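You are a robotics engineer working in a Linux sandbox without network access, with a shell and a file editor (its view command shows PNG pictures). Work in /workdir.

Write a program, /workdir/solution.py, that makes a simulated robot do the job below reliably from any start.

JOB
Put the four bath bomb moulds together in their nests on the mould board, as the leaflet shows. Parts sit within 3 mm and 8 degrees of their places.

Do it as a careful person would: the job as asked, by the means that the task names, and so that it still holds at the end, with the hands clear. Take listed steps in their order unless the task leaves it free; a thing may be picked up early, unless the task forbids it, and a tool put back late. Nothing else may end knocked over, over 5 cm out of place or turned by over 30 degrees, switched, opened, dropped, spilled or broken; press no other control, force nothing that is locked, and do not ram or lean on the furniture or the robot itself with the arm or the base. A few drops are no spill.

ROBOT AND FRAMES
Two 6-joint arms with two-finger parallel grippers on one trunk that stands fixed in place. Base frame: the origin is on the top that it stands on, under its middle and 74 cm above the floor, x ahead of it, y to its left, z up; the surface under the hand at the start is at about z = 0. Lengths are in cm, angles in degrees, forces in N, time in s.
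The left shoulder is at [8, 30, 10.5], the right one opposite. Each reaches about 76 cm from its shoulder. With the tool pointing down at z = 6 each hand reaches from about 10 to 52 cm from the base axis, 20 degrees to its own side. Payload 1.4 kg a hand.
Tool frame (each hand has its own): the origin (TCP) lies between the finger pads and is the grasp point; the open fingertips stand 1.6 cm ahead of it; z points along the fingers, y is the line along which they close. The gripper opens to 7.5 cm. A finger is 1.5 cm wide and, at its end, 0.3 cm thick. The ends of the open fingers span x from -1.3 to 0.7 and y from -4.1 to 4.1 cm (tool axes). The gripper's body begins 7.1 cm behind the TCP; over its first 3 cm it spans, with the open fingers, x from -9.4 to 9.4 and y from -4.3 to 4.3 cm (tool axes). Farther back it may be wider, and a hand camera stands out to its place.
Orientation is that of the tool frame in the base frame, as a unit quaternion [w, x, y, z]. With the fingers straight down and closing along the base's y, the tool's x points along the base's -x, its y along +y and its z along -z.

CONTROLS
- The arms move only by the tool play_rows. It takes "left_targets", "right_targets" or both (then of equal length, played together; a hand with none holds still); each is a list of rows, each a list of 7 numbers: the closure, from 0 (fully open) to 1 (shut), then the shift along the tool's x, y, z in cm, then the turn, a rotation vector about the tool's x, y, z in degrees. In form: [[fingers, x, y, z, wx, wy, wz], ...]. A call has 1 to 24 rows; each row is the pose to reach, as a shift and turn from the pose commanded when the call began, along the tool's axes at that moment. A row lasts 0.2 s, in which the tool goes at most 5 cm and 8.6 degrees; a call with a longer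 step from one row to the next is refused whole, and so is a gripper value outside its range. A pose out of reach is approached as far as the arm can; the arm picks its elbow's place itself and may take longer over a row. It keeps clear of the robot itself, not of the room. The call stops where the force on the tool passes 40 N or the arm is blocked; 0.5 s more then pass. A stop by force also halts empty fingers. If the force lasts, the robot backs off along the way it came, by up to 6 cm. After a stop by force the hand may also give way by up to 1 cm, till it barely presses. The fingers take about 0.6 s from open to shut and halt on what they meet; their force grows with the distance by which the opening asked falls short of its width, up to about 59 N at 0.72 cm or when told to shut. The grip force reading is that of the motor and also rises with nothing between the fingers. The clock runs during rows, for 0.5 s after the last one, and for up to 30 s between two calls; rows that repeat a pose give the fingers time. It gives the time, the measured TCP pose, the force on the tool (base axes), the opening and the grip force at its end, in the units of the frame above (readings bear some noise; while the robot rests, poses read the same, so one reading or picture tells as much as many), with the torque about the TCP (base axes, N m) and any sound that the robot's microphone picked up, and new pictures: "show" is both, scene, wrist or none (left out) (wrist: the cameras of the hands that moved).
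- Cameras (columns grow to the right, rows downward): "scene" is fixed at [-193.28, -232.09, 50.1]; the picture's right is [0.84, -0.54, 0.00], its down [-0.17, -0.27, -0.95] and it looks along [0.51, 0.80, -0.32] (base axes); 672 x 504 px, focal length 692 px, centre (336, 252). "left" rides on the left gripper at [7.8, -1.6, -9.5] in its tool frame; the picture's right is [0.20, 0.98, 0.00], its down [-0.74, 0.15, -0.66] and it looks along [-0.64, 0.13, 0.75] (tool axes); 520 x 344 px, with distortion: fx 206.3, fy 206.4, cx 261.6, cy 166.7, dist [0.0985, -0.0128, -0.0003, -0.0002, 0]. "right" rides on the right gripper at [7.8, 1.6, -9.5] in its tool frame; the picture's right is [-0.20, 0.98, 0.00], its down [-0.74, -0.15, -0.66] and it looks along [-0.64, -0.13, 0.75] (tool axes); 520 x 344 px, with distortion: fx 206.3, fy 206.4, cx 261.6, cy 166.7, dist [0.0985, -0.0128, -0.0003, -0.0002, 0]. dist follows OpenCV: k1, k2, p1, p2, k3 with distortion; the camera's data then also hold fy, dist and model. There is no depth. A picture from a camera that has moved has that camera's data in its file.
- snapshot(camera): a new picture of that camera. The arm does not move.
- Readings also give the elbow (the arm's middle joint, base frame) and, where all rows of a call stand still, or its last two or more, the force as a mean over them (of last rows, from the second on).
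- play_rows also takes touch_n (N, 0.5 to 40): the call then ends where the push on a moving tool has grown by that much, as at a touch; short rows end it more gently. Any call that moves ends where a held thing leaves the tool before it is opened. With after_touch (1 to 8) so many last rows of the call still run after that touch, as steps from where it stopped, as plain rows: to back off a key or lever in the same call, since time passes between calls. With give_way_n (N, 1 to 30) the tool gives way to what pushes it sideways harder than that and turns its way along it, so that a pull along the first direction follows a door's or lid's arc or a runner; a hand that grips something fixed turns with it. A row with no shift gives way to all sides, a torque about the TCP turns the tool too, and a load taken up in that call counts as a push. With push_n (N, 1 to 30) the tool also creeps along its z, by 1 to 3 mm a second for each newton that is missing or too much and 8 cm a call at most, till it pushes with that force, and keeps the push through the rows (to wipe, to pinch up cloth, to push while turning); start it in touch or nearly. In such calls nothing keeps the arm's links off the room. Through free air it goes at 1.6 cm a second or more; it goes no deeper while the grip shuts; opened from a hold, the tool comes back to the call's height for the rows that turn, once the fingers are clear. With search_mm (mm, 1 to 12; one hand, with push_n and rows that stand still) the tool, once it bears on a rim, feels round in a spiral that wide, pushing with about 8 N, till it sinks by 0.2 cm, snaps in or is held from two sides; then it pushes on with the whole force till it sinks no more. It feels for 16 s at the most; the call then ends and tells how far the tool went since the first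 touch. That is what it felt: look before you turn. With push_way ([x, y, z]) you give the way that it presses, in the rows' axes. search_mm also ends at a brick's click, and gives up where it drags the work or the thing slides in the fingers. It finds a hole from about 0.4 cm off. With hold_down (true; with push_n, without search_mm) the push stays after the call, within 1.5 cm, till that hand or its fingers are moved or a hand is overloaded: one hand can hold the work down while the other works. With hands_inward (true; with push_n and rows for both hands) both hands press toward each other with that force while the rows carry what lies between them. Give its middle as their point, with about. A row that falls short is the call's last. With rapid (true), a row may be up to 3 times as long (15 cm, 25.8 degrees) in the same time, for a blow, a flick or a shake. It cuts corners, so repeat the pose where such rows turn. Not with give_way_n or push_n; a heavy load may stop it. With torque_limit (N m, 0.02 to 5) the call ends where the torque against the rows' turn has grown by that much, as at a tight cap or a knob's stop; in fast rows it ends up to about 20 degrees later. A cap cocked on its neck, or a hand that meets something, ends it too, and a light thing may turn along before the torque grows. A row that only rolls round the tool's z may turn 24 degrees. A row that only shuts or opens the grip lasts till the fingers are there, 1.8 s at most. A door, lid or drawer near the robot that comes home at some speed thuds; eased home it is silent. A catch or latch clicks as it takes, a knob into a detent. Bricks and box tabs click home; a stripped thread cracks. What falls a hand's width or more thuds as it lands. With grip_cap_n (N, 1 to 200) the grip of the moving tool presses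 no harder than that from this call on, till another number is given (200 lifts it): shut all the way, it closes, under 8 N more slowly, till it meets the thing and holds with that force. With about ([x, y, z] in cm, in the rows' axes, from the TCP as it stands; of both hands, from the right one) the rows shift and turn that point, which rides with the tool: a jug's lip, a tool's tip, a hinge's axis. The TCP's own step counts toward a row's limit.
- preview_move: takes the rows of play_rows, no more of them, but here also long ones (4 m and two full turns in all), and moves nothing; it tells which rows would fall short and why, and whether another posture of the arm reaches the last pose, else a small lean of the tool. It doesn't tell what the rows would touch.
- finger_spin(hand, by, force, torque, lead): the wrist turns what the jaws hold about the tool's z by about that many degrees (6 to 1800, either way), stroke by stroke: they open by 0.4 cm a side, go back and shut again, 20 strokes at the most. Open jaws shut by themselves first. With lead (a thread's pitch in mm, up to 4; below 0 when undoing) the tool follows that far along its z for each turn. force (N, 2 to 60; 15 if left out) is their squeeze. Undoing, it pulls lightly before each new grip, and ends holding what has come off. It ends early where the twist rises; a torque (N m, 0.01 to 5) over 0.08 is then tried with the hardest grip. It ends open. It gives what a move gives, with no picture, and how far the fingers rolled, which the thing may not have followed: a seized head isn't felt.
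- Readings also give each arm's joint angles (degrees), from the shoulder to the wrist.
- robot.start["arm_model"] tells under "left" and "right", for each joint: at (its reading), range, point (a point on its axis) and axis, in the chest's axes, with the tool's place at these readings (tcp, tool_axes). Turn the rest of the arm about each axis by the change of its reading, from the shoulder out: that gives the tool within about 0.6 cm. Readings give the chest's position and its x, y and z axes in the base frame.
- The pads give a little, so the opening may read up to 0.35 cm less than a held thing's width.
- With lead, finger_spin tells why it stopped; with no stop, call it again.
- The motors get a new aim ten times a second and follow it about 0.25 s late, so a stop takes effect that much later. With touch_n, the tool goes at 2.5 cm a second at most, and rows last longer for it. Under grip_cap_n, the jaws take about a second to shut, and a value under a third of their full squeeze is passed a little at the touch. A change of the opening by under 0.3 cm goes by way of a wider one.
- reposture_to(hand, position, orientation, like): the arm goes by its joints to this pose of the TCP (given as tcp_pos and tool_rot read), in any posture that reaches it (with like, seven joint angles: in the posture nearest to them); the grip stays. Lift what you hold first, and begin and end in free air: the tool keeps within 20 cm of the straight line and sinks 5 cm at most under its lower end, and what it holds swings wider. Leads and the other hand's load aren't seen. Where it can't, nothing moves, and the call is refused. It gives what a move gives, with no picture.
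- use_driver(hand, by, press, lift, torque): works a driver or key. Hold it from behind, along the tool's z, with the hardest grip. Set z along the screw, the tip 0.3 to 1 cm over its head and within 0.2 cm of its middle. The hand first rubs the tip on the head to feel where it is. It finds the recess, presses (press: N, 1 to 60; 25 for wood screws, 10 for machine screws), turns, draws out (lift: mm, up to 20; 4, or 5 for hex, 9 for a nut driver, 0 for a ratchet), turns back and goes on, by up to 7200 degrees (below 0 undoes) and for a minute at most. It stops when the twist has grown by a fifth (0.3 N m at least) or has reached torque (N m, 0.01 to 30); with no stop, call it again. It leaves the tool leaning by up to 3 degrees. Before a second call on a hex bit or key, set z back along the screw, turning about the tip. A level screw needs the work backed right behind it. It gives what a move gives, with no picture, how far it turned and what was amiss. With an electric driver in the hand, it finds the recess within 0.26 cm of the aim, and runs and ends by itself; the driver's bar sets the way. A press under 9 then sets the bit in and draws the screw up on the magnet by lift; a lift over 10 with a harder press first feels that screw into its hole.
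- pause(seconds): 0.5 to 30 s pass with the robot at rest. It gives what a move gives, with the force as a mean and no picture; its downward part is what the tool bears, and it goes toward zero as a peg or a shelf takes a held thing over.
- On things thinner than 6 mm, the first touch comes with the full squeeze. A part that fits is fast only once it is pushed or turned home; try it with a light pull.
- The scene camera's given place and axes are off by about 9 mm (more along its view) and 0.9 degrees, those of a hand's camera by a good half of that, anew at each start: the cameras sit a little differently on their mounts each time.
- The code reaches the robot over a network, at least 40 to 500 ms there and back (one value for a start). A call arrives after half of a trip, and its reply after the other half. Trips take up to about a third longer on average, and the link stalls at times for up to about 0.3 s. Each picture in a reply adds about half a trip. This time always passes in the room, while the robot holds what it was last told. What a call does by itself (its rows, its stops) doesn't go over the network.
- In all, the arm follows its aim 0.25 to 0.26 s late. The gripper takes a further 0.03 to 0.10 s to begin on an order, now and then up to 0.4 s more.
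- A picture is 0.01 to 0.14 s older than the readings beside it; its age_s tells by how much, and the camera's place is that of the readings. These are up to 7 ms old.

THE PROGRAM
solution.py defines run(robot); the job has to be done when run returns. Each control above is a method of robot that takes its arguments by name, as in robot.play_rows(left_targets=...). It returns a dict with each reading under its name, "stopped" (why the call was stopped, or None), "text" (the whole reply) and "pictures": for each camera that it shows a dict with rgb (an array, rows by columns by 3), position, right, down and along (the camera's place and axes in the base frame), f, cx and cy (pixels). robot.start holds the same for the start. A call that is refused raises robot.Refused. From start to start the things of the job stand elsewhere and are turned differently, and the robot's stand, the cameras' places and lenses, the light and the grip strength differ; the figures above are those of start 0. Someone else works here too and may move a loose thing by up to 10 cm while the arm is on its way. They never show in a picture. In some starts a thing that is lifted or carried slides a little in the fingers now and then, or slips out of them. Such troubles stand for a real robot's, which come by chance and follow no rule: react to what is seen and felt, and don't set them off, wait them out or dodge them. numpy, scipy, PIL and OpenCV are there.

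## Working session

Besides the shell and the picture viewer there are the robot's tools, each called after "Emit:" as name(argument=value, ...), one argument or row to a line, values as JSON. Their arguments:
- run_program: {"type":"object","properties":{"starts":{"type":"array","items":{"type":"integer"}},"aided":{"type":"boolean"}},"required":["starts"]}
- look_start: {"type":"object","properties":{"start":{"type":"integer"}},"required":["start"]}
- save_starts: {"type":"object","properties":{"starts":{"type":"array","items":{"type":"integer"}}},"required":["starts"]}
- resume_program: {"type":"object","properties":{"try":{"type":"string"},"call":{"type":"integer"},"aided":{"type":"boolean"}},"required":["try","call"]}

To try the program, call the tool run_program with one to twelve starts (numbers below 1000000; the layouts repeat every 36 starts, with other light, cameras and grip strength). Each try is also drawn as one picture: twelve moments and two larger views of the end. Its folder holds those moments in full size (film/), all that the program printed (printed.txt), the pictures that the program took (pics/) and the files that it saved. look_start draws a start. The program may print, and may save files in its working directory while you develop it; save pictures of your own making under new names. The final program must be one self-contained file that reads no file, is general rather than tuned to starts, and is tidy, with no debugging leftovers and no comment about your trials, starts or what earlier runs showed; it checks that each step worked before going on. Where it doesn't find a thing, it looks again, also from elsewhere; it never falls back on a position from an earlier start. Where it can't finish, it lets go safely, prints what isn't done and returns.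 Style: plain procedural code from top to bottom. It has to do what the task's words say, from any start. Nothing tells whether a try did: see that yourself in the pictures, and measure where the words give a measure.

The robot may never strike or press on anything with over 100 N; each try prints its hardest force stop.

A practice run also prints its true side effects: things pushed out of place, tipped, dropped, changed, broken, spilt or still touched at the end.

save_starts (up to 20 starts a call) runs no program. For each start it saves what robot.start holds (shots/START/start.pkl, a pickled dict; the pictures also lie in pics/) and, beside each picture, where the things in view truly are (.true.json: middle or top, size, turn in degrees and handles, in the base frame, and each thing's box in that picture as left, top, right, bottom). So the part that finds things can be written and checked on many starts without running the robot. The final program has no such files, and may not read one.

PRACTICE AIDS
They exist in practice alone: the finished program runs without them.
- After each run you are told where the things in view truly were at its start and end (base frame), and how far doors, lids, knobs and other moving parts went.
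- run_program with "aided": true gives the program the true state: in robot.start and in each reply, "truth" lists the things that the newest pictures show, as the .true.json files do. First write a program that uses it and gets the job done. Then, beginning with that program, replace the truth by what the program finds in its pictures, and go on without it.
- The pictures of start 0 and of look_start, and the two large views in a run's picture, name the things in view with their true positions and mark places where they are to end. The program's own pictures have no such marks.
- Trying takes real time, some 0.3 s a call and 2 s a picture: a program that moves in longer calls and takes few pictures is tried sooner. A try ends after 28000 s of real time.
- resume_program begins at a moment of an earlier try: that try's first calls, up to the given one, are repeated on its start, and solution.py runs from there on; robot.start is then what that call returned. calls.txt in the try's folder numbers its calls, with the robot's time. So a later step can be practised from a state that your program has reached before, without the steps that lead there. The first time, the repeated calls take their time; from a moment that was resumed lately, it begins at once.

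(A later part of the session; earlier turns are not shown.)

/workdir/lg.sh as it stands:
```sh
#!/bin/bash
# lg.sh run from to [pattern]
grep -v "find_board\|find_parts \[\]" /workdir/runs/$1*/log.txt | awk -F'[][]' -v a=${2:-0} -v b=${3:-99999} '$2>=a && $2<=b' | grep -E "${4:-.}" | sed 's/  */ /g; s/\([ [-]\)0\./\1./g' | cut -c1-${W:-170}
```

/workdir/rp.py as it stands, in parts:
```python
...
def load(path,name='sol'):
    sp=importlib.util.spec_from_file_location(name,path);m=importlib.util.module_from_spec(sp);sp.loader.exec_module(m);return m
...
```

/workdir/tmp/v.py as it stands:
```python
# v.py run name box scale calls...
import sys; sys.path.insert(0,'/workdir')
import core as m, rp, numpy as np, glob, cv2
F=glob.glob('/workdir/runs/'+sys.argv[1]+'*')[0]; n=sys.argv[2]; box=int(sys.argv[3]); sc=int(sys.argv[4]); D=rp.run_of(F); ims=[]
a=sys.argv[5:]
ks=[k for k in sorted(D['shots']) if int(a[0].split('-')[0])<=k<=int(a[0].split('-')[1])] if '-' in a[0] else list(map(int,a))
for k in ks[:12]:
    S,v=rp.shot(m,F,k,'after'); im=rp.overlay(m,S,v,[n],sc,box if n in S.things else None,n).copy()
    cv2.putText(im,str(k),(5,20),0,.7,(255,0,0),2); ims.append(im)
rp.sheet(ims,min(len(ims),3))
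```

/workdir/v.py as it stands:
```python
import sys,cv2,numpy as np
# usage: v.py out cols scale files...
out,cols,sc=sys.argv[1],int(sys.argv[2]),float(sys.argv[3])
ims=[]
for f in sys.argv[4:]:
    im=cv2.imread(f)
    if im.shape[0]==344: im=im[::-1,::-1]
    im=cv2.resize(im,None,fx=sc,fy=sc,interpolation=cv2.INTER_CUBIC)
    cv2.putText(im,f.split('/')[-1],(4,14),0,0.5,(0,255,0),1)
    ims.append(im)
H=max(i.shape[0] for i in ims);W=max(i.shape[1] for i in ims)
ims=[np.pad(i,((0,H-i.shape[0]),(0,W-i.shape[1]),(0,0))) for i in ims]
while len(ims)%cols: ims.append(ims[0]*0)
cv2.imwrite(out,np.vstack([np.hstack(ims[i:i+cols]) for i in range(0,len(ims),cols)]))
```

Emit:
run_program(
  starts=[180,181,182,183,184,185,186,187,188,189,190,191],
  aided=true,
)

```text
start 180: the program ran to its end; ended at 689 s after 321 calls; force stops 0; side effects: none; picture: runs/032_start180/film.png
truly, at the start (base frame, cm): mould board middle [33.4, -19.0, 0.9], turned -90.0 degrees; heart mould sleeve middle [25.4, -59.1, 2.2], turned -20.0 degrees; heart mould plunger middle [37.8, -45.1, 3.1], turned -53.0 degrees; star mould base middle [12.2, -46.6, 0.7], turned -138.0 degrees; star mould sleeve middle [51.2, 14.7, 2.2], turned 46.0 degrees; star mould plunger middle [32.6, -3.7, 3.1], turned 159.0 degrees; round mould cup middle [35.4, 6.5, 2.6], turned 95.0 degrees; round mould plunger middle [29.4, -39.4, 3.1], turned -54.0 degrees; hexagon mould cup middle [50.8, -48.3, 2.2], turned 156.0 degrees; hexagon mould plunger middle [11.1, -2.5, 2.7], turned -82.0 degrees; blue hose plug middle [37.2, 31.5, 4.5], turned -90.0 degrees; red hose plug middle [37.2, 26.0, 4.5], turned -90.0 degrees; blue air hose middle [27.6, 35.5, 1.5]; blue hose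 plug middle [37.2, 39.5, 4.5], turned -90.0 degrees; red air hose middle [24.1, 35.0, 1.1]; mould leaflet middle [52.9, -19.0, 13.3], turned -90.0 degrees
truly, at the end (base frame, cm): mould board middle [33.4, -19.0, 0.9], turned -90.0 degrees; heart mould base middle [37.6, -14.8, 1.9], turned -88.0 degrees; heart mould plunger middle [37.6, -14.7, 5.3], turned -88.0 degrees; star mould sleeve middle [37.8, -23.2, 3.4], turned -18.0 degrees; round mould cup middle [29.4, -14.7, 3.4], turned 96.0 degrees; round mould plunger middle [29.3, -14.7, 5.3], turned 6.0 degrees; hexagon mould cup middle [29.4, -23.3, 3.4], turned -150.0 degrees; plunger pan middle [32.4, -42.5, 0.6], turned -90.0 degrees; bath bomb press middle [47.1, 48.0, 14.4], turned -90.0 degrees
All four moulds are put together.
[51] MOVED star mould base [12.2, -46.6, 0.7] -138.0 -> [15.3, -50.9, 0.7] -140.0 0
done 10 calls 321 real 1267 cpu 77

start 181: the program ran to its end; ended at 652 s after 370 calls; force stops 0; side effects: none; picture: runs/032_start181/film.png
truly, at the start (base frame, cm): mould board middle [27.6, -28.4, 0.9], turned -92.0 degrees; heart mould base middle [53.6, -4.0, 0.7], turned 120.0 degrees; heart mould sleeve middle [14.9, -50.7, 2.2], turned 13.0 degrees; heart mould plunger middle [49.1, -58.3, 2.7], turned -25.0 degrees; star mould base middle [25.0, -68.2, 0.7], turned 145.0 degrees; star mould sleeve middle [29.5, 10.3, 2.2], turned -150.0 degrees; star mould plunger middle [9.5, -2.0, 2.7], turned 109.0 degrees; round mould cup middle [29.6, -11.7, 2.6], turned -123.0 degrees; round mould plunger middle [31.5, -44.7, 3.1], turned -136.0 degrees; hexagon mould cup middle [29.3, -53.0, 2.6], turned 150.0 degrees; hexagon mould plunger middle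 [39.0, -6.1, 3.1], turned -89.0 degrees; blue hose plug middle [37.2, 29.5, 4.5], turned -90.0 degrees; red hose plug middle [37.2, 34.0, 4.5], turned -90.0 degrees; blue air hose middle [27.6, 25.5, 1.5]; blue hose plug middle [37.2, 21.5, 4.5], turned -90.0 degrees; yellow hose plug middle [37.2, 38.5, 4.5], turned -90.0 degrees
truly, at the end (base frame, cm): mould board middle [27.6, -28.4, 0.9], turned -92.0 degrees; heart mould base middle [31.9, -24.2, 1.9], turned -92.0 degrees; heart mould sleeve middle [31.9, -24.2, 3.4], turned -92.0 degrees; heart mould plunger middle [31.9, -24.3, 5.3], turned -91.0 degrees; star mould base middle [31.8, -33.1, 1.9], turned -165.0 degrees; star mould sleeve middle [31.6, -33.0, 3.4], turned 123.0 degrees; star mould plunger middle [31.8, -33.0, 5.3], turned -93.0 degrees; round mould cup middle [23.7, -23.9, 3.4], turned 144.0 degrees; round mould plunger middle [23.8, -23.9, 5.3], turned -108.0 degrees; hexagon mould cup middle [23.4, -32.5, 3.4], turned -92.0 degrees; hexagon mould plunger middle [23.4, -32.5, 5.3], turned -31.0 degrees; yellow air hose middle [26.4, 42.5, 1.4]; plunger pan middle [32.4, -52.5, 0.6], turned -90.0 degrees; black hose plug middle [37.2, 51.5, 4.5], turned -90.0 degrees; black hose plug middle [37.2, 60.5, 4.5], turned -90.0 degrees; red air hose middle [24.1, 25.0, 1.1]
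All four moulds are put together.

done 10 calls 370 real 1219 cpu 80

start 182: the program ran to its end; ended at 771 s after 397 calls; force stops 0; side effects: none; picture: runs/032_start182/film.png
truly, at the start (base frame, cm): mould board middle [33.4, 1.0, 0.9], turned -90.0 degrees; heart mould sleeve middle [46.5, -29.0, 2.2], turned 0.0 degrees; heart mould plunger middle [17.1, -3.3, 2.7], turned 164.0 degrees; star mould plunger middle [33.7, 21.2, 3.1], turned -33.0 degrees; round mould cup middle [29.1, 31.5, 2.6], turned 68.0 degrees; round mould plunger middle [31.6, -18.0, 3.1], turned -161.0 degrees; hexagon mould cup middle [37.0, -36.5, 2.2], turned -92.0 degrees; hexagon mould plunger middle [28.5, 39.8, 2.7], turned 18.0 degrees; sleeve pan middle [32.4, 24.5, 0.6], turned -90.0 degrees; plunger pan middle [32.4, -22.5, 0.6], turned -90.0 degrees; red hose plug middle [37.2, 46.0, 4.5], turned -90.0 degrees; blue hose plug middle [37.2, 51.5, 4.5], turned -90.0 degrees; mould leaflet middle [52.9, 1.0, 13.3], turned -90.0 degrees; red air hose middle [24.1, 55.0, 1.1]; bath bomb press middle [47.1, 68.0, 14.4], turned -90.0 degrees
truly, at the end (base frame, cm): mould board middle [33.4, 1.0, 0.9], turned -90.0 degrees; heart mould sleeve middle [37.5, 5.4, 3.4], turned -90.0 degrees; heart mould plunger middle [37.6, 5.4, 5.3], turned -90.0 degrees; star mould sleeve middle [37.7, -3.3, 3.4], turned -162.0 degrees; star mould plunger middle [37.8, -3.2, 5.3], turned -90.0 degrees; round mould cup middle [29.4, 5.3, 3.4], turned 66.0 degrees; round mould plunger middle [29.4, 5.3, 5.3], turned -133.0 degrees; hexagon mould cup middle [29.3, -3.3, 3.4], turned -29.0 degrees; hexagon mould plunger middle [29.4, -3.3, 5.3], turned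 -29.0 degrees; plunger pan middle [32.4, -22.5, 0.6], turned -90.0 degrees; sleeve pan middle [32.4, 24.5, 0.6], turned -90.0 degrees; bath bomb press middle [47.1, 68.0, 14.4], turned -90.0 degrees
hexagon cup: the right arm stopped: stopped in row 11 (right hand): the held thing left the tool; the commanded pose is now the measured one
All four moulds are put together.
[201] STOPPED stopped in row 11 (right hand): the held thing left the tool; the commanded pose is now the measured one
done 10 calls 397 real 1286 cpu 89

start 183: the program ran to its end; ended at 744 s after 393 calls; force stops 0; side effects: none; picture: runs/032_start183/film.png
truly, at the start (base frame, cm): mould board middle [28.3, 5.1, 0.9], turned -90.0 degrees; heart mould base middle [12.3, 47.2, 0.7], turned 111.0 degrees; heart mould sleeve middle [14.0, -23.8, 2.2], turned 69.0 degrees; heart mould plunger middle [33.3, -20.2, 3.1], turned -73.0 degrees; star mould base middle [12.1, -10.4, 0.7], turned -86.0 degrees; star mould sleeve middle [25.3, 23.9, 2.6], turned 133.0 degrees; round mould cup middle [45.4, 36.1, 2.2], turned -148.0 degrees; round mould plunger middle [22.8, -14.5, 3.1], turned 81.0 degrees; hexagon mould cup middle [18.3, -35.6, 2.2], turned 86.0 degrees; hexagon mould plunger middle [14.0, 5.1, 2.7], turned 105.0 degrees; mould leaflet middle [47.9, 6.0, 13.3], turned -90.0 degrees; sleeve pan middle [27.4, 29.5, 0.6], turned -90.0 degrees; plunger pan middle [27.4, -17.5, 0.6], turned -90.0 degrees; red hose plug middle [32.2, 51.0, 4.5], turned -90.0 degrees; blue hose plug middle [32.2, 56.5, 4.5], turned -90.0 degrees; blue air hose middle [22.6, 60.5, 1.5]
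truly, at the end (base frame, cm): mould board middle [28.1, 5.0, 0.9], turned -91.0 degrees; heart mould base middle [32.5, 9.1, 1.9], turned -91.0 degrees; heart mould sleeve middle [32.4, 9.1, 3.4], turned -91.0 degrees; heart mould plunger middle [32.4, 9.1, 5.3], turned -91.0 degrees; star mould sleeve middle [32.2, 0.6, 3.4], turned 125.0 degrees; star mould plunger middle [32.5, 0.6, 5.3], turned -92.0 degrees; round mould cup middle [24.2, 9.3, 3.4], turned 178.0 degrees; hexagon mould cup middle [24.1, 0.8, 3.4], turned 89.0 degrees; hexagon mould plunger middle [24.1, 0.8, 5.3], turned 89.0 degrees; red hose plug middle [32.2, 51.0, 4.5], turned -90.0 degrees; red air hose middle [19.1, 60.0, 1.1]; blue air hose middle [22.6, 60.5, 1.5]; blue hose plug middle [32.2, 56.5, 4.5], turned -90.0 degrees; blue hose plug middle [32.2, 64.5, 4.5], turned -90.0 degrees; sleeve pan middle [27.4, 29.5, 0.6], turned -90.0 degrees; red hose plug middle [32.2, 69.0, 4.5], turned -90.0 degrees
All four moulds are put together.

done 10 calls 393 real 1277 cpu 83

start 184: the program ran to its end; ended at 733 s after 369 calls; force stops 0; side effects: none; picture: runs/032_start184/film.png
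truly, at the start (base frame, cm): mould board middle [33.4, 16.0, 0.9], turned -90.0 degrees; heart mould sleeve middle [22.0, -25.7, 2.2], turned 48.0 degrees; heart mould plunger middle [36.5, -5.5, 3.1], turned 87.0 degrees; star mould sleeve middle [29.4, 34.3, 2.6], turned 125.0 degrees; star mould plunger middle [30.0, 45.3, 3.1], turned -137.0 degrees; round mould cup middle [50.4, 47.3, 2.2], turned -125.0 degrees; round mould plunger middle [49.7, -19.8, 2.7], turned -57.0 degrees; hexagon mould cup middle [52.7, -11.6, 2.2], turned 86.0 degrees; hexagon mould plunger middle [18.4, 20.7, 2.7], turned -111.0 degrees; sleeve pan middle [32.4, 39.5, 0.6], turned -90.0 degrees; mould leaflet middle [52.9, 16.0, 13.3], turned -90.0 degrees; plunger pan middle [31.7, -6.9, 0.6], turned -93.0 degrees
truly, at the end (base frame, cm): mould board middle [33.4, 16.0, 0.9], turned -90.0 degrees; heart mould sleeve middle [37.6, 20.3, 3.4], turned -90.0 degrees; heart mould plunger middle [37.5, 20.3, 5.3], turned -90.0 degrees; star mould sleeve middle [37.5, 11.6, 3.4], turned 126.0 degrees; star mould plunger middle [37.5, 11.6, 5.3], turned 126.0 degrees; round mould cup middle [29.4, 20.2, 3.4], turned -180.0 degrees; round mould plunger middle [29.4, 20.2, 5.3], turned 6.0 degrees; hexagon mould cup middle [29.4, 11.8, 3.4], turned 90.0 degrees; hexagon mould plunger middle [29.5, 11.8, 5.3], turned -150.0 degrees; sleeve pan middle [32.4, 39.5, 0.6], turned -90.0 degrees; red hose plug middle [37.2, 61.0, 4.5], turned -90.0 degrees; blue hose plug middle [37.2, 66.5, 4.5], turned -90.0 degrees
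All four moulds are put together.
[52] MOVED star mould base [32.2, -12.8, 1.1] 53.0 -> [27.4, -8.8, 1.1] 47.0 0
done 10 calls 369 real 1347 cpu 79

start 185: the program ran to its end; ended at 641 s after 333 calls; force stops 0; side effects: none; picture: runs/032_start185/film.png
truly, at the start (base frame, cm): mould board middle [29.3, -8.8, 0.9], turned -85.0 degrees; heart mould base middle [31.4, 31.5, 0.7], turned 99.0 degrees; heart mould sleeve middle [37.6, -40.0, 2.6], turned -80.0 degrees; heart mould plunger middle [50.0, -39.0, 2.7], turned 112.0 degrees; star mould base middle [16.3, -25.7, 0.7], turned -61.0 degrees; star mould sleeve middle [21.8, 29.0, 2.2], turned -173.0 degrees; star mould plunger middle [29.2, 6.8, 3.1], turned 82.0 degrees; round mould cup middle [36.7, 7.7, 2.6], turned -164.0 degrees; round mould plunger middle [26.6, -49.0, 2.7], turned 71.0 degrees; hexagon mould cup middle [35.4, -50.1, 2.2], turned 115.0 degrees; hexagon mould plunger middle [10.5, 9.5, 2.7], turned 63.0 degrees; sleeve pan middle [32.4, 14.5, 0.6], turned -90.0 degrees; red hose plug middle [37.2, 36.0, 4.5], turned -90.0 degrees; blue hose plug middle [37.2, 41.5, 4.5], turned -90.0 degrees; blue air hose middle [27.6, 45.5, 1.5]; blue hose plug middle [37.2, 49.5, 4.5], turned -90.0 degrees
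truly, at the end (base frame, cm): mould board middle [29.3, -8.8, 0.9], turned -85.0 degrees; heart mould base middle [33.1, -4.1, 1.9], turned -84.0 degrees; heart mould sleeve middle [33.1, -4.1, 3.4], turned -84.0 degrees; heart mould plunger middle [33.0, -4.1, 5.3], turned -84.0 degrees; star mould base middle [33.8, -12.7, 1.9], turned 58.0 degrees; star mould sleeve middle [34.0, -12.9, 3.4], turned -157.0 degrees; star mould plunger middle [33.8, -12.7, 5.3], turned 58.0 degrees; round mould cup middle [24.9, -4.9, 3.4], turned -127.0 degrees; round mould plunger middle [24.9, -4.9, 5.3], turned 168.0 degrees; hexagon mould cup middle [25.7, -13.4, 3.4], turned 156.0 degrees; hexagon mould plunger middle [25.7, -13.4, 5.3], turned 36.0 degrees; red air hose middle [24.1, 45.0, 1.1]; blue air hose middle [27.6, 45.5, 1.5]; red hose plug middle [37.2, 54.0, 4.5], turned -90.0 degrees; yellow air hose middle [26.4, 62.5, 1.4]; yellow hose plug middle [37.2, 58.5, 4.5], turned -90.0 degrees
All four moulds are put together.

done 10 calls 333 real 1170 cpu 70

start 186: the program ran to its end; ended at 759 s after 415 calls; force stops 0; side effects: none; picture: runs/032_start186/film.png
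truly, at the start (base frame, cm): mould board middle [33.4, 1.0, 0.9], turned -90.0 degrees; heart mould sleeve middle [9.8, -14.1, 2.2], turned -60.0 degrees; heart mould plunger middle [16.6, -4.0, 2.7], turned -8.0 degrees; star mould base middle [37.9, -29.4, 1.1], turned 126.0 degrees; star mould plunger middle [38.1, 17.6, 3.1], turned -110.0 degrees; round mould cup middle [27.2, 18.2, 2.6], turned 7.0 degrees; round mould plunger middle [54.0, -26.2, 2.7], turned 92.0 degrees; hexagon mould cup middle [20.8, -39.4, 2.2], turned 7.0 degrees; hexagon mould plunger middle [18.7, 8.2, 2.7], turned -3.0 degrees; sleeve pan middle [32.4, 24.5, 0.6], turned -90.0 degrees; plunger pan middle [32.4, -22.5, 0.6], turned -90.0 degrees; red hose plug middle [37.2, 46.0, 4.5], turned -90.0 degrees; blue hose plug middle [37.2, 51.5, 4.5], turned -90.0 degrees; blue air hose middle [27.6, 55.5, 1.5]; mould leaflet middle [52.9, 1.0, 13.3], turned -90.0 degrees; red air hose middle [24.1, 55.0, 1.1]
truly, at the end (base frame, cm): mould board middle [33.4, 1.0, 0.9], turned -90.0 degrees; heart mould base middle [37.6, 5.3, 1.9], turned -89.0 degrees; heart mould sleeve middle [37.5, 5.3, 3.4], turned -89.0 degrees; star mould sleeve middle [37.8, -3.4, 3.4], turned -161.0 degrees; star mould plunger middle [37.8, -3.5, 5.3], turned -161.0 degrees; hexagon mould cup middle [29.5, -3.4, 3.4], turned 90.0 degrees; hexagon mould plunger middle [29.5, -3.4, 5.3], turned -30.0 degrees; sleeve pan middle [32.4, 24.5, 0.6], turned -90.0 degrees; bath bomb press middle [47.1, 68.0, 14.4], turned -90.0 degrees; plunger pan middle [32.4, -22.5, 0.6], turned -90.0 degrees
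All four moulds are put together.

done 10 calls 415 real 1307 cpu 83

start 187: the program ran to its end; ended at 447 s after 224 calls; force stops 0; side effects: none; picture: runs/032_start187/film.png
truly, at the start (base frame, cm): mould board middle [32.9, 1.9, 0.9], turned -93.0 degrees; heart mould sleeve middle [11.2, -12.2, 2.2], turned -143.0 degrees; heart mould plunger middle [37.9, -15.6, 3.1], turned -140.0 degrees; star mould base middle [30.7, -16.9, 1.1], turned 170.0 degrees; star mould sleeve middle [26.0, 39.2, 2.2], turned 4.0 degrees; round mould cup middle [38.0, 31.3, 2.6], turned -90.0 degrees; round mould plunger middle [13.1, 0.7, 2.7], turned -175.0 degrees; hexagon mould cup middle [21.8, -39.6, 2.2], turned -113.0 degrees; red air hose middle [24.1, 55.0, 1.1]; blue air hose middle [27.6, 55.5, 1.5]; blue hose plug middle [37.2, 51.5, 4.5], turned -90.0 degrees; red hose plug middle [37.2, 46.0, 4.5], turned -90.0 degrees; plunger pan middle [32.4, -22.5, 0.6], turned -90.0 degrees; yellow hose plug middle [37.2, 68.5, 4.5], turned -90.0 degrees; yellow air hose middle [26.4, 72.5, 1.4]; sleeve pan middle [32.4, 24.5, 0.6], turned -90.0 degrees
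truly, at the end (base frame, cm): mould board middle [32.9, 1.9, 0.9], turned -93.0 degrees; heart mould sleeve middle [11.2, -12.2, 2.2], turned -143.0 degrees; heart mould plunger middle [37.9, -15.6, 3.1], turned -140.0 degrees; star mould base middle [37.1, -2.6, 1.9], turned -165.0 degrees; star mould sleeve middle [26.0, 39.2, 2.2], turned 4.0 degrees; star mould plunger middle [52.8, 27.8, 2.7], turned 134.0 degrees; round mould cup middle [38.0, 31.3, 2.6], turned -90.0 degrees; round mould plunger middle [13.1, 0.7, 2.7], turned -175.0 degrees; hexagon mould cup middle [21.8, -39.6, 2.2], turned -113.0 degrees; yellow air hose middle [26.4, 72.5, 1.4]; sleeve pan middle [32.4, 24.5, 0.6], turned -90.0 degrees; plunger pan middle [32.4, -22.5, 0.6], turned -90.0 degrees; bath bomb press middle [47.1, 68.0, 14.4], turned -90.0 degrees
heart base: no grasp brings the heart base to its nest
heart base: no grasp brings the heart base to its nest
heart base: no grasp brings the heart base to its nest
heart base: no grasp brings the heart base to its nest
Not in place: heart base, star sleeve, heart sleeve, hexagon cup, round cup, hexagon plunger, round plunger, star plunger, heart plunger.
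[86] MOVED heart mould base [16.3, 37.2, 0.7] 161.0 -> [10.4, 32.6, 0.7] 161.0 0
done 1 calls 224 real 776 cpu 100

start 188: the program ran to its end; ended at 738 s after 441 calls; force stops 0; side effects: none; picture: runs/032_start188/film.png
truly, at the start (base frame, cm): mould board middle [28.5, 0.6, 0.9], turned -171.0 degrees; heart mould base middle [36.4, 25.0, 1.1], turned 99.0 degrees; heart mould sleeve middle [49.1, -28.7, 2.2], turned 101.0 degrees; heart mould plunger middle [16.5, -25.4, 2.7], turned -86.0 degrees; star mould base middle [35.6, -29.2, 1.1], turned 144.0 degrees; star mould sleeve middle [17.6, 29.5, 2.2], turned -163.0 degrees; star mould plunger middle [34.0, 39.9, 2.7], turned -95.0 degrees; round mould cup middle [50.3, 33.6, 2.2], turned 71.0 degrees; round mould plunger middle [18.1, -14.6, 2.7], turned 32.0 degrees; hexagon mould cup middle [32.9, -42.6, 2.2], turned -131.0 degrees; hexagon mould plunger middle [26.1, 27.6, 3.1], turned 5.0 degrees; sleeve pan middle [32.4, 24.5, 0.6], turned -90.0 degrees; plunger pan middle [32.4, -22.5, 0.6], turned -90.0 degrees; red hose plug middle [37.2, 46.0, 4.5], turned -90.0 degrees; blue hose plug middle [37.2, 51.5, 4.5], turned -90.0 degrees; blue air hose middle [27.6, 55.5, 1.5]
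truly, at the end (base frame, cm): mould board middle [28.5, 0.6, 0.9], turned -171.0 degrees; heart mould sleeve middle [33.3, -2.9, 3.4], turned -171.0 degrees; heart mould plunger middle [33.3, -2.9, 5.3], turned -171.0 degrees; star mould sleeve middle [24.8, -4.2, 3.4], turned 117.0 degrees; star mould plunger middle [24.9, -4.3, 5.3], turned -171.0 degrees; round mould cup middle [32.1, 5.3, 3.4], turned 21.0 degrees; round mould plunger middle [32.1, 5.3, 5.3], turned 42.0 degrees; hexagon mould cup middle [23.7, 4.0, 3.4], turned -54.0 degrees; hexagon mould plunger middle [23.7, 3.9, 5.3], turned -55.0 degrees; red air hose middle [24.1, 55.0, 1.1]; blue air hose middle [27.6, 55.5, 1.5]; red hose plug middle [37.2, 46.0, 4.5], turned -90.0 degrees; blue hose plug middle [37.2, 51.5, 4.5], turned -90.0 degrees; blue hose plug middle [37.2, 59.5, 4.5], turned -90.0 degrees; red hose plug middle [37.2, 64.0, 4.5], turned -90.0 degrees; yellow hose plug middle [37.2, 68.5, 4.5], turned -90.0 degrees
hexagon cup: the right arm stopped: stopped in row 10 (right hand): the held thing left the tool; the commanded pose is now the measured one
hexagon plunger: the hexagon plunger does not go in
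heart plunger: the right arm would come too near the robot's body
All four moulds are put together.
[176] STOPPED stopped in row 10 (right hand): the held thing left the tool; the commanded pose is now the measured one
done 10 calls 441 real 1340 cpu 94

start 189: the program ran to its end; ended at 627 s after 362 calls; force stops 0; side effects: none; picture: runs/032_start189/film.png
truly, at the start (base frame, cm): mould board middle [33.4, 1.0, 0.9], turned -90.0 degrees; heart mould base middle [15.0, 31.8, 0.7], turned -109.0 degrees; star mould base middle [35.2, -22.9, 1.1], turned -33.0 degrees; star mould sleeve middle [51.7, 29.8, 2.2], turned 8.0 degrees; star mould plunger middle [31.6, 40.0, 2.7], turned -145.0 degrees; round mould cup middle [26.0, 32.2, 2.6], turned 10.0 degrees; round mould plunger middle [16.0, -3.3, 2.7], turned 117.0 degrees; hexagon mould cup middle [31.7, -41.4, 2.2], turned -5.0 degrees; hexagon mould plunger middle [35.7, 28.2, 3.1], turned 56.0 degrees; sleeve pan middle [32.4, 24.5, 0.6], turned -90.0 degrees; plunger pan middle [32.4, -22.5, 0.6], turned -90.0 degrees; red hose plug middle [37.2, 46.0, 4.5], turned -90.0 degrees; blue air hose middle [27.6, 55.5, 1.5]; mould leaflet middle [52.9, 1.0, 13.3], turned -90.0 degrees; red air hose middle [24.1, 55.0, 1.1]; bath bomb press middle [47.1, 68.0, 14.4], turned -90.0 degrees
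truly, at the end (base frame, cm): mould board middle [33.4, 1.0, 0.9], turned -90.0 degrees; heart mould base middle [37.7, 5.2, 1.9], turned -90.0 degrees; heart mould sleeve middle [37.6, 5.3, 3.4], turned -89.0 degrees; star mould sleeve middle [37.8, -3.3, 3.4], turned -18.0 degrees; star mould plunger middle [37.7, -3.5, 5.3], turned 126.0 degrees; round mould cup middle [29.4, 5.3, 3.4], turned -78.0 degrees; hexagon mould cup middle [29.4, -3.2, 3.4], turned 30.0 degrees; hexagon mould plunger middle [29.4, -3.2, 5.3], turned 30.0 degrees; red air hose middle [24.1, 55.0, 1.1]; blue air hose middle [27.6, 55.5, 1.5]; yellow air hose middle [26.4, 72.5, 1.4]; sleeve pan middle [32.4, 24.5, 0.6], turned -90.0 degrees; plunger pan middle [32.4, -22.5, 0.6], turned -90.0 degrees; bath bomb press middle [47.1, 68.0, 14.4], turned -90.0 degrees
All four moulds are put together.

done 10 calls 362 real 1221 cpu 75

start 190: the program ran to its end; ended at 633 s after 341 calls; force stops 0; side effects: none; picture: runs/032_start190/film.png
truly, at the start (base frame, cm): mould board middle [33.4, -29.0, 0.9], turned -90.0 degrees; heart mould sleeve middle [49.8, -56.7, 2.2], turned 121.0 degrees; heart mould plunger middle [32.6, -46.6, 3.1], turned -86.0 degrees; star mould base middle [9.0, -51.3, 0.7], turned -33.0 degrees; star mould plunger middle [57.5, -2.4, 2.7], turned -124.0 degrees; round mould cup middle [27.2, 11.2, 2.2], turned -1.0 degrees; round mould plunger middle [34.6, -59.5, 3.1], turned 0.0 degrees; hexagon mould cup middle [16.8, -42.7, 2.2], turned -83.0 degrees; blue hose plug middle [37.2, 29.5, 4.5], turned -90.0 degrees; red hose plug middle [37.2, 34.0, 4.5], turned -90.0 degrees; blue air hose middle [27.6, 25.5, 1.5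]; blue hose plug middle [37.2, 21.5, 4.5], turned -90.0 degrees; red air hose middle [24.1, 25.0, 1.1]; red hose plug middle [37.2, 16.0, 4.5], turned -90.0 degrees; yellow air hose middle [26.4, 42.5, 1.4]; bath bomb press middle [47.1, 38.0, 14.4], turned -90.0 degrees
truly, at the end (base frame, cm): mould board middle [33.4, -29.0, 0.9], turned -90.0 degrees; heart mould sleeve middle [37.6, -24.7, 3.4], turned -90.0 degrees; heart mould plunger middle [37.6, -24.7, 5.3], turned -89.0 degrees; star mould sleeve middle [37.8, -33.2, 3.4], turned -18.0 degrees; star mould plunger middle [37.9, -33.3, 5.3], turned -90.0 degrees; round mould cup middle [29.4, -24.6, 3.4], turned -3.0 degrees; round mould plunger middle [29.4, -24.6, 5.3], turned 30.0 degrees; hexagon mould cup middle [29.4, -33.3, 3.4], turned 30.0 degrees; plunger pan middle [32.4, -52.5, 0.6], turned -90.0 degrees; bath bomb press middle [47.1, 38.0, 14.4], turned -90.0 degrees; divider pan middle [33.4, -54.0, -11.3], turned -90.0 degrees; mould leaflet middle [52.9, -29.0, 13.3], turned -90.0 degrees
round plunger: lost sight of the round plunger
All four moulds are put together.
[250] MOVED round mould plunger [34.6, -59.5, 3.1] 0.0 -> [36.2, -54.1, 3.1] -1.0 0
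done 10 calls 341 real 1244 cpu 86

start 191: the program ran to its end; ended at 682 s after 346 calls; force stops 0; side effects: none; picture: runs/032_start191/film.png
truly, at the start (base frame, cm): mould board middle [32.6, -0.9, 0.9], turned -90.0 degrees; heart mould sleeve middle [15.1, -16.3, 2.2], turned 1.0 degrees; heart mould plunger middle [35.9, -23.2, 3.1], turned -25.0 degrees; star mould sleeve middle [47.4, 28.2, 2.2], turned -176.0 degrees; round mould cup middle [14.0, 21.9, 2.2], turned 94.0 degrees; round mould plunger middle [13.5, -0.5, 2.7], turned -113.0 degrees; hexagon mould cup middle [21.0, -37.1, 2.2], turned 153.0 degrees; hexagon mould plunger middle [27.0, 21.6, 3.1], turned -66.0 degrees; sleeve pan middle [32.4, 24.5, 0.6], turned -90.0 degrees; plunger pan middle [32.4, -22.5, 0.6], turned -90.0 degrees; red hose plug middle [37.2, 46.0, 4.5], turned -90.0 degrees; blue hose plug middle [37.2, 51.5, 4.5], turned -90.0 degrees; bath bomb pan middle [30.9, 26.0, -11.4], turned -90.0 degrees; divider pan middle [33.4, -24.0, -11.3], turned -90.0 degrees; mould leaflet middle [52.9, 1.0, 13.3], turned -90.0 degrees; red air hose middle [24.1, 55.0, 1.1]
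truly, at the end (base frame, cm): mould board middle [32.6, -0.9, 0.9], turned -90.0 degrees; heart mould base middle [36.9, 3.4, 1.9], turned -90.0 degrees; heart mould sleeve middle [36.8, 3.4, 3.4], turned -90.0 degrees; star mould sleeve middle [36.9, -5.2, 3.4], turned 126.0 degrees; round mould cup middle [28.6, 3.5, 3.4], turned 95.0 degrees; round mould plunger middle [28.6, 3.5, 5.3], turned -83.0 degrees; hexagon mould cup middle [28.7, -5.1, 3.4], turned 150.0 degrees; hexagon mould plunger middle [28.7, -5.1, 5.3], turned -150.0 degrees; red air hose middle [24.1, 55.0, 1.1]; yellow air hose middle [26.4, 72.5, 1.4]; sleeve pan middle [32.4, 24.5, 0.6], turned -90.0 degrees; plunger pan middle [32.4, -22.5, 0.6], turned -90.0 degrees; bath bomb press middle [47.1, 68.0, 14.4], turned -90.0 degrees; bath bomb pan middle [30.9, 26.0, -11.4], turned -90.0 degrees; divider pan middle [33.4, -24.0, -11.3], turned -90.0 degrees
All four moulds are put together.
[111] MOVED star mould sleeve [47.4, 28.2, 2.2] -176.0 -> [56.9, 30.3, 2.2] -177.0 0
done 10 calls 346 real 1223 cpu 77
```

```bash
cd /workdir && export OMP_NUM_THREADS=1 OPENBLAS_NUM_THREADS=1 && W=220 ./lg.sh 032_start187 80 230 | head -70; python3 - <<'EOF'
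import pickle,numpy as np
D=pickle.load(open('/workdir/runs/032_start187/calls.pkl','rb'))
s=D['start']; print({h:s['arm_model'][h]['point'][0] for h in ('left','right')}, s['chest position'])
print({k:v for k,v in s['arm_model']['left'].items()})
EOF
cat rp.py
```

```text
[81] GUARD [15 16] 17
[82] GUARD [15 16] 17
[85] PLAN heart base left cost 1.63 slack 0 polar [ 36.1 12.53 2.63 71.95 -10. -.01] theta 10 direct True
[86] MOVED heart mould base [16.3, 37.2, .7] 161.0 -> [10.4, 32.6, .7] 161.0 0
[86] find_parts [('heab', array([10.63, 33.04, .27]), 'err [ .23 .44 .27 -.82]')] s0 heab 78/83 | s912 heab 79/30
[86] find_parts ['stas'] 
[87] GUARD [23] 24
[88] GUARD [22 23] 24
[89] GUARD [22 23] 24
[90] GUARD [22 23] 24
[91] GUARD [22 23] 24
[92] GUARD [22 23] 24
[93] GUARD [21 22 23] 24
[94] GUARD [22 23] 24
[95] GUARD [20 21 22] 23
[96] GUARD [21 22 23] 24
[97] GUARD [21 22 23] 24
[98] GUARD [17 18 19 20] 21
[99] GUARD [20 21 22] 23
[100] GUARD [21 22 23] 24
[101] GUARD [18 19 20] 21
[102] GUARD [22 23] 24
[103] GUARD [21 22 23] 24
[104] GUARD [20 21 22] 23
[105] GUARD [21 22 23] 24
[106] GUARD [22 23] 24
[107] GUARD [22 23] 24
[107] TROUBLE Impasse('no grasp brings the heart base to its nest') 5 ['assemble', 'advance', 'pick', 'approach']
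[109] SEARCH
[114] obs err [ .1 -.02 .14 -.71] rel [-.08 .07 .14 .4 -.71] s2 board 363/100 stab 77/77
[114] SEATED star base rel [-.08 .07 .14 .4 -.71]
[114] SEARCH
[116] find_parts ['rouc'] 
[116] stray [11.37 31.9 2. ] reach 26 area 12 whole .68
[118] stray [11. 33.48 2. ] reach 25 area 16 whole 1.00
[121] stray [11.29 31.56 2. ] reach 29 area 12 whole 1.00
[123] stray [ 9.48 33.69 2. ] reach 29 area 12 whole 1.00
[127] stray [10.82 31.03 2. ] reach 34 area 5 whole 1.00
[127] STANCE True 4 4 0 62/324 t0 61/324 t0 49/326 t10 ('table', array([10.57, 33.06, .84]), array([ .01, -.01, 1. ]), 1) truth {'centre': [10.4, 32.6, .7], 'yaw': 161.0, 'tilt': 0}
[128] GUARD [23] 24
[129] GUARD [23] 24
[130] GUARD [23] 24
[131] GUARD [22 23] 24
[132] GUARD [22 23] 24
[133] GUARD [21 22 23] 24
[134] GUARD [22 23] 24
[135] GUARD [22 23] 24
[136] GUARD [22 23] 24
[137] GUARD [22 23] 24
[138] GUARD [22 23] 24
[139] GUARD [22 23] 24
[140] GUARD [22 23] 24
[141] GUARD [22 23] 24
[142] GUARD [22 23] 24
[143] GUARD [22 23] 24
[143] TROUBLE Impasse('no grasp brings the heart base to its nest') 5 ['assemble', 'advance', 'pick', 'approach']
[145] SEARCH
[148] obs err [ .09 -.05 .2 -.48] rel [-.09 .04 .2 1.22 -.48] s1 board 362/99 stab 77/79
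[148] SEATED star base rel [-.09 .04 .2 1.22 -.48]
[148] SEARCH
[150] find_parts ['rouc'] 
[150] stray [11.39 31.87 2. ] reach 25 area 11 whole .67
[152] stray [11. 33.5 2. ] reach 25 area 16 whole 1.00
[155] stray [11.28 31.6 2. ] reach 29 area 12 whole 1.00
[157] stray [ 9.48 33.68 2. ] reach 29 area 12 whole 1.00
[161] stray [10.87 30.97 2. ] reach 34 area 5 whole 1.00
[161] STANCE True 4 4 0 63/324 t0 63/324 t0 52/326 t10 ('table', array([10.61, 33.03, .79]), array([ .01, -. , 1. ]), 1) truth {'centre': [10.4, 32.6, .7], 'yaw': 161.0, 'tilt': 0}
[162] GUARD [23] 24
[163] GUARD [23] 24
[164] GUARD [22 23] 24
{'left': [6.0, 30.0, -4.09], 'right': [6.0, -30.0, -4.09]} [-0.01, -0.02, 10.5]
{'at': [-40.19, 5.18, 0.0, 102.28, 71.64, 90.16, -40.01], 'range': [[-148.0, 173.0], [-88.0, 118.0], [0.0, 0.0], [2.0, 175.0], [-88.0, 88.0], [2.0, 178.0], [-118.0, 118.0]], 'point': [[6.0, 30.0, -4.09], [7.53, 31.29, 0.0], [7.53, 31.29, 0.0], [9.35, 32.83, 26.3], [28.58, 49.07, 24.67], [31.68, 51.7, 17.33], [28.7, 49.19, 13.74]], 'axis': [[0.0, 0.0, -1.0], [-0.6454, 0.7639, 0.0], [0.0, 0.0, 0.0], [-0.6454, 0.7639, 0.0], [-0.6454, 0.7639, 0.0], [0.7638, 0.6453, 0.0157], [-0.0102, -0.0122, 0.9999]], 'slides': [False, False, False, False, False, False, False], 'tcp': [24.44, 49.34, 0.6], 'tool_axes': [[-0.9999, -0.0031, -0.0102], [-0.0033, 0.9999, 0.0122], [0.0102, 0.0122, -0.9999]]}
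# replay a recorded run offline; keeps snapshots of the world at every picture
import pickle,sys,copy,importlib.util,cv2,numpy as np,os,io
def load(path,name='sol'):
    sp=importlib.util.spec_from_file_location(name,path);m=importlib.util.module_from_spec(sp);sp.loader.exec_module(m);return m
class End(BaseException): pass
class Fake:
    class Refused(Exception): pass
    def __init__(s,D,stop): s.D=D;s.start=D['start'];s.i=0;s.stop=stop
    def __getattr__(s,name):
        def call(**k):
            if s.i>=min(len(s.D['calls']),s.stop): raise End
            n,kk,r=s.D['calls'][s.i]
            if n!=name or set(k)!=set(kk):
                print('diverged at',s.i+1)
                if 'show' in k:
                    while 'show' not in s.D['calls'][s.i][1]: s.i+=1
                else: s.i-=1
            n,kk,r=s.D['calls'][s.i];s.i+=1
            if isinstance(r,str): raise s.Refused(r)
            r=dict(r);r['pictures']={c:dict(p,rgb=cv2.imdecode(p['rgb'],1)) for c,p in r['pictures'].items()}
            return r
        return call
def snap(S):
    T=copy.copy(S);T.robot=None;T.arms={h:copy.copy(a) for h,a in S.arms.items()};T.things=dict(S.things);T.state=S.state.copy();T.cov=S.cov.copy();T.done=list(S.done);T.views=list(S.views);T.failed=list(S.failed);return T
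def replay(folder,stop=10**9,src=None,keep=None):
    m=load(src or folder+'/solution.py');D=pickle.load(open(folder+'/calls.pkl','rb'));F=Fake(D,stop);shots={};cur=[]
    m.DEV.log=io.StringIO();look=m.look;play=m.play
    def close():
        if cur: cur.pop().after=snap(m.DEV.S)
    def pl(*a,**k):
        close();return play(*a,**k)
    def lk(S,arm):
        v=look(S,arm)
        if keep is None or F.i in keep:
            r=m.Record(before=snap(S),view=copy.copy(v),truth=dict(m.DEV.truth),fresh=set(m.DEV.fresh));r.view.arm=r.before.arms[arm.hand];shots[F.i]=r;cur.append(r)
        return v
    m.look=lk;m.play=pl
    try: m._run(m.Proxy(F))
    except End: pass
    except Exception as e: print('ended',repr(e))
    close();return m,shots
def overlay(m,S,view,names=None,sc=4,box=None,about=None,marks=True):
    im=cv2.resize(view.rgb,None,fx=sc,fy=sc,interpolation=cv2.INTER_CUBIC);view=copy.copy(view);view.arm=S.arms[view.arm.hand]
    for n in names or S.things:
        if n not in S.things or not marks: continue
        e=m.visible_edges(S,view,n,S.state);o=e.outline
        for u,b in zip(m.pixels(view.arm.lens,m.apply(m.in_camera(S,view,n),e.points)),o):
            cv2.circle(im,tuple(int(round(x)) for x in (u+.5)*sc-.5),1,(0,255,0) if b else (0,128,255),-1)
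    if box:
        c=m.pixels(view.arm.lens,m.apply(m.in_camera(S,view,about),[(0,0,1.5)]))[0]*sc
        im=cv2.getRectSubPix(im,(box,box),(float(int(c[0])),float(int(c[1]))))
    return np.ascontiguousarray(im[::-1,::-1])
def sheet(ims,cols,fn='/workdir/tmp/m.png'):
    H=max(i.shape[0] for i in ims);W=max(i.shape[1] for i in ims)
    ims=[np.pad(i,((0,H-i.shape[0]),(0,W-i.shape[1]),(0,0))) for i in ims]
    while len(ims)%cols: ims.append(ims[0]*0)
    cv2.imwrite(fn,np.vstack([np.hstack(ims[i:i+cols]) for i in range(0,len(ims),cols)])[...,::-1])

_R={}
def shot(m,folder,i,when='before'):
    """world and view at picture call i of a run, rebuilt with module m"""
    if folder not in _R:
        _R.clear();D=pickle.load(open(folder+'/calls.pkl','rb'));_R[folder]=D,m.new_world(m.Record(start=D['start']))
    D,S0=_R[folder];sh=D['shots'][i];d=sh[when];S=snap(S0)
    S.things={n:m.Record(**t) for n,t in d['things'].items()};S.state=d['state'].copy();S.cov=d['cov'].copy();S.done=list(d['done']);S.leaflet=d['leaflet']
    S.pans=list(d.get('pans') or ([] if S.leaflet is None else [S.leaflet@m.flat(*at,0) for at in m.PAN_PLACES]));S.astray=set(d.get('astray',()));S.lost=set(d.get('lost',()));S.failed=list(d.get('failed',()))
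    for h,a in S.arms.items(): vars(a).update(d['arms'][h])
    p=D['calls'][i-1][2]['pictures'][sh['hand']];v=m.make_view(S.arms[sh['hand']],dict(p,rgb=cv2.imdecode(p['rgb'],1)));v.truth=sh['truth'];v.by=sh['by']
    return S,v
def run_of(folder): return pickle.load(open(folder+'/calls.pkl','rb'))
```

```bash
cd /workdir && export OMP_NUM_THREADS=1 OPENBLAS_NUM_THREADS=1 && rm -f tmp/m.png; python3 tmp/v.py 032_start187 'heart base' 480 2 86 116 118 121 123 127; python3 - <<'EOF'
import pickle,numpy as np
D=pickle.load(open('/workdir/runs/032_start187/calls.pkl','rb'))
for k in (87,95,107,128):
    print(D['calls'][k-1][2]['text'][:900]); print()
EOF
```

```text
left hand would fall short: row 24 (row 24: the arm would meet the robot's body; short by 3.8 cm and 0.0 degrees; no clear posture reaches the last pose from here)

left hand would fall short: row 21, 22, 23 (row 21: the arm would meet the robot's body; short by 1.2 cm and 0.0 degrees; no clear posture reaches the last pose from here)

left hand would fall short: row 23, 24 (row 23: the arm would meet the robot's body; short by 2.1 cm and 3.0 degrees; no clear posture reaches the last pose from here; it does with the tool turned by [-22.0, 20.0, 6.0] degrees about the base axes)

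left hand would fall short: row 24 (row 24: the arm would meet the robot's body; short by 4.5 cm and 3.0 degrees; no clear posture reaches the last pose from here)
```

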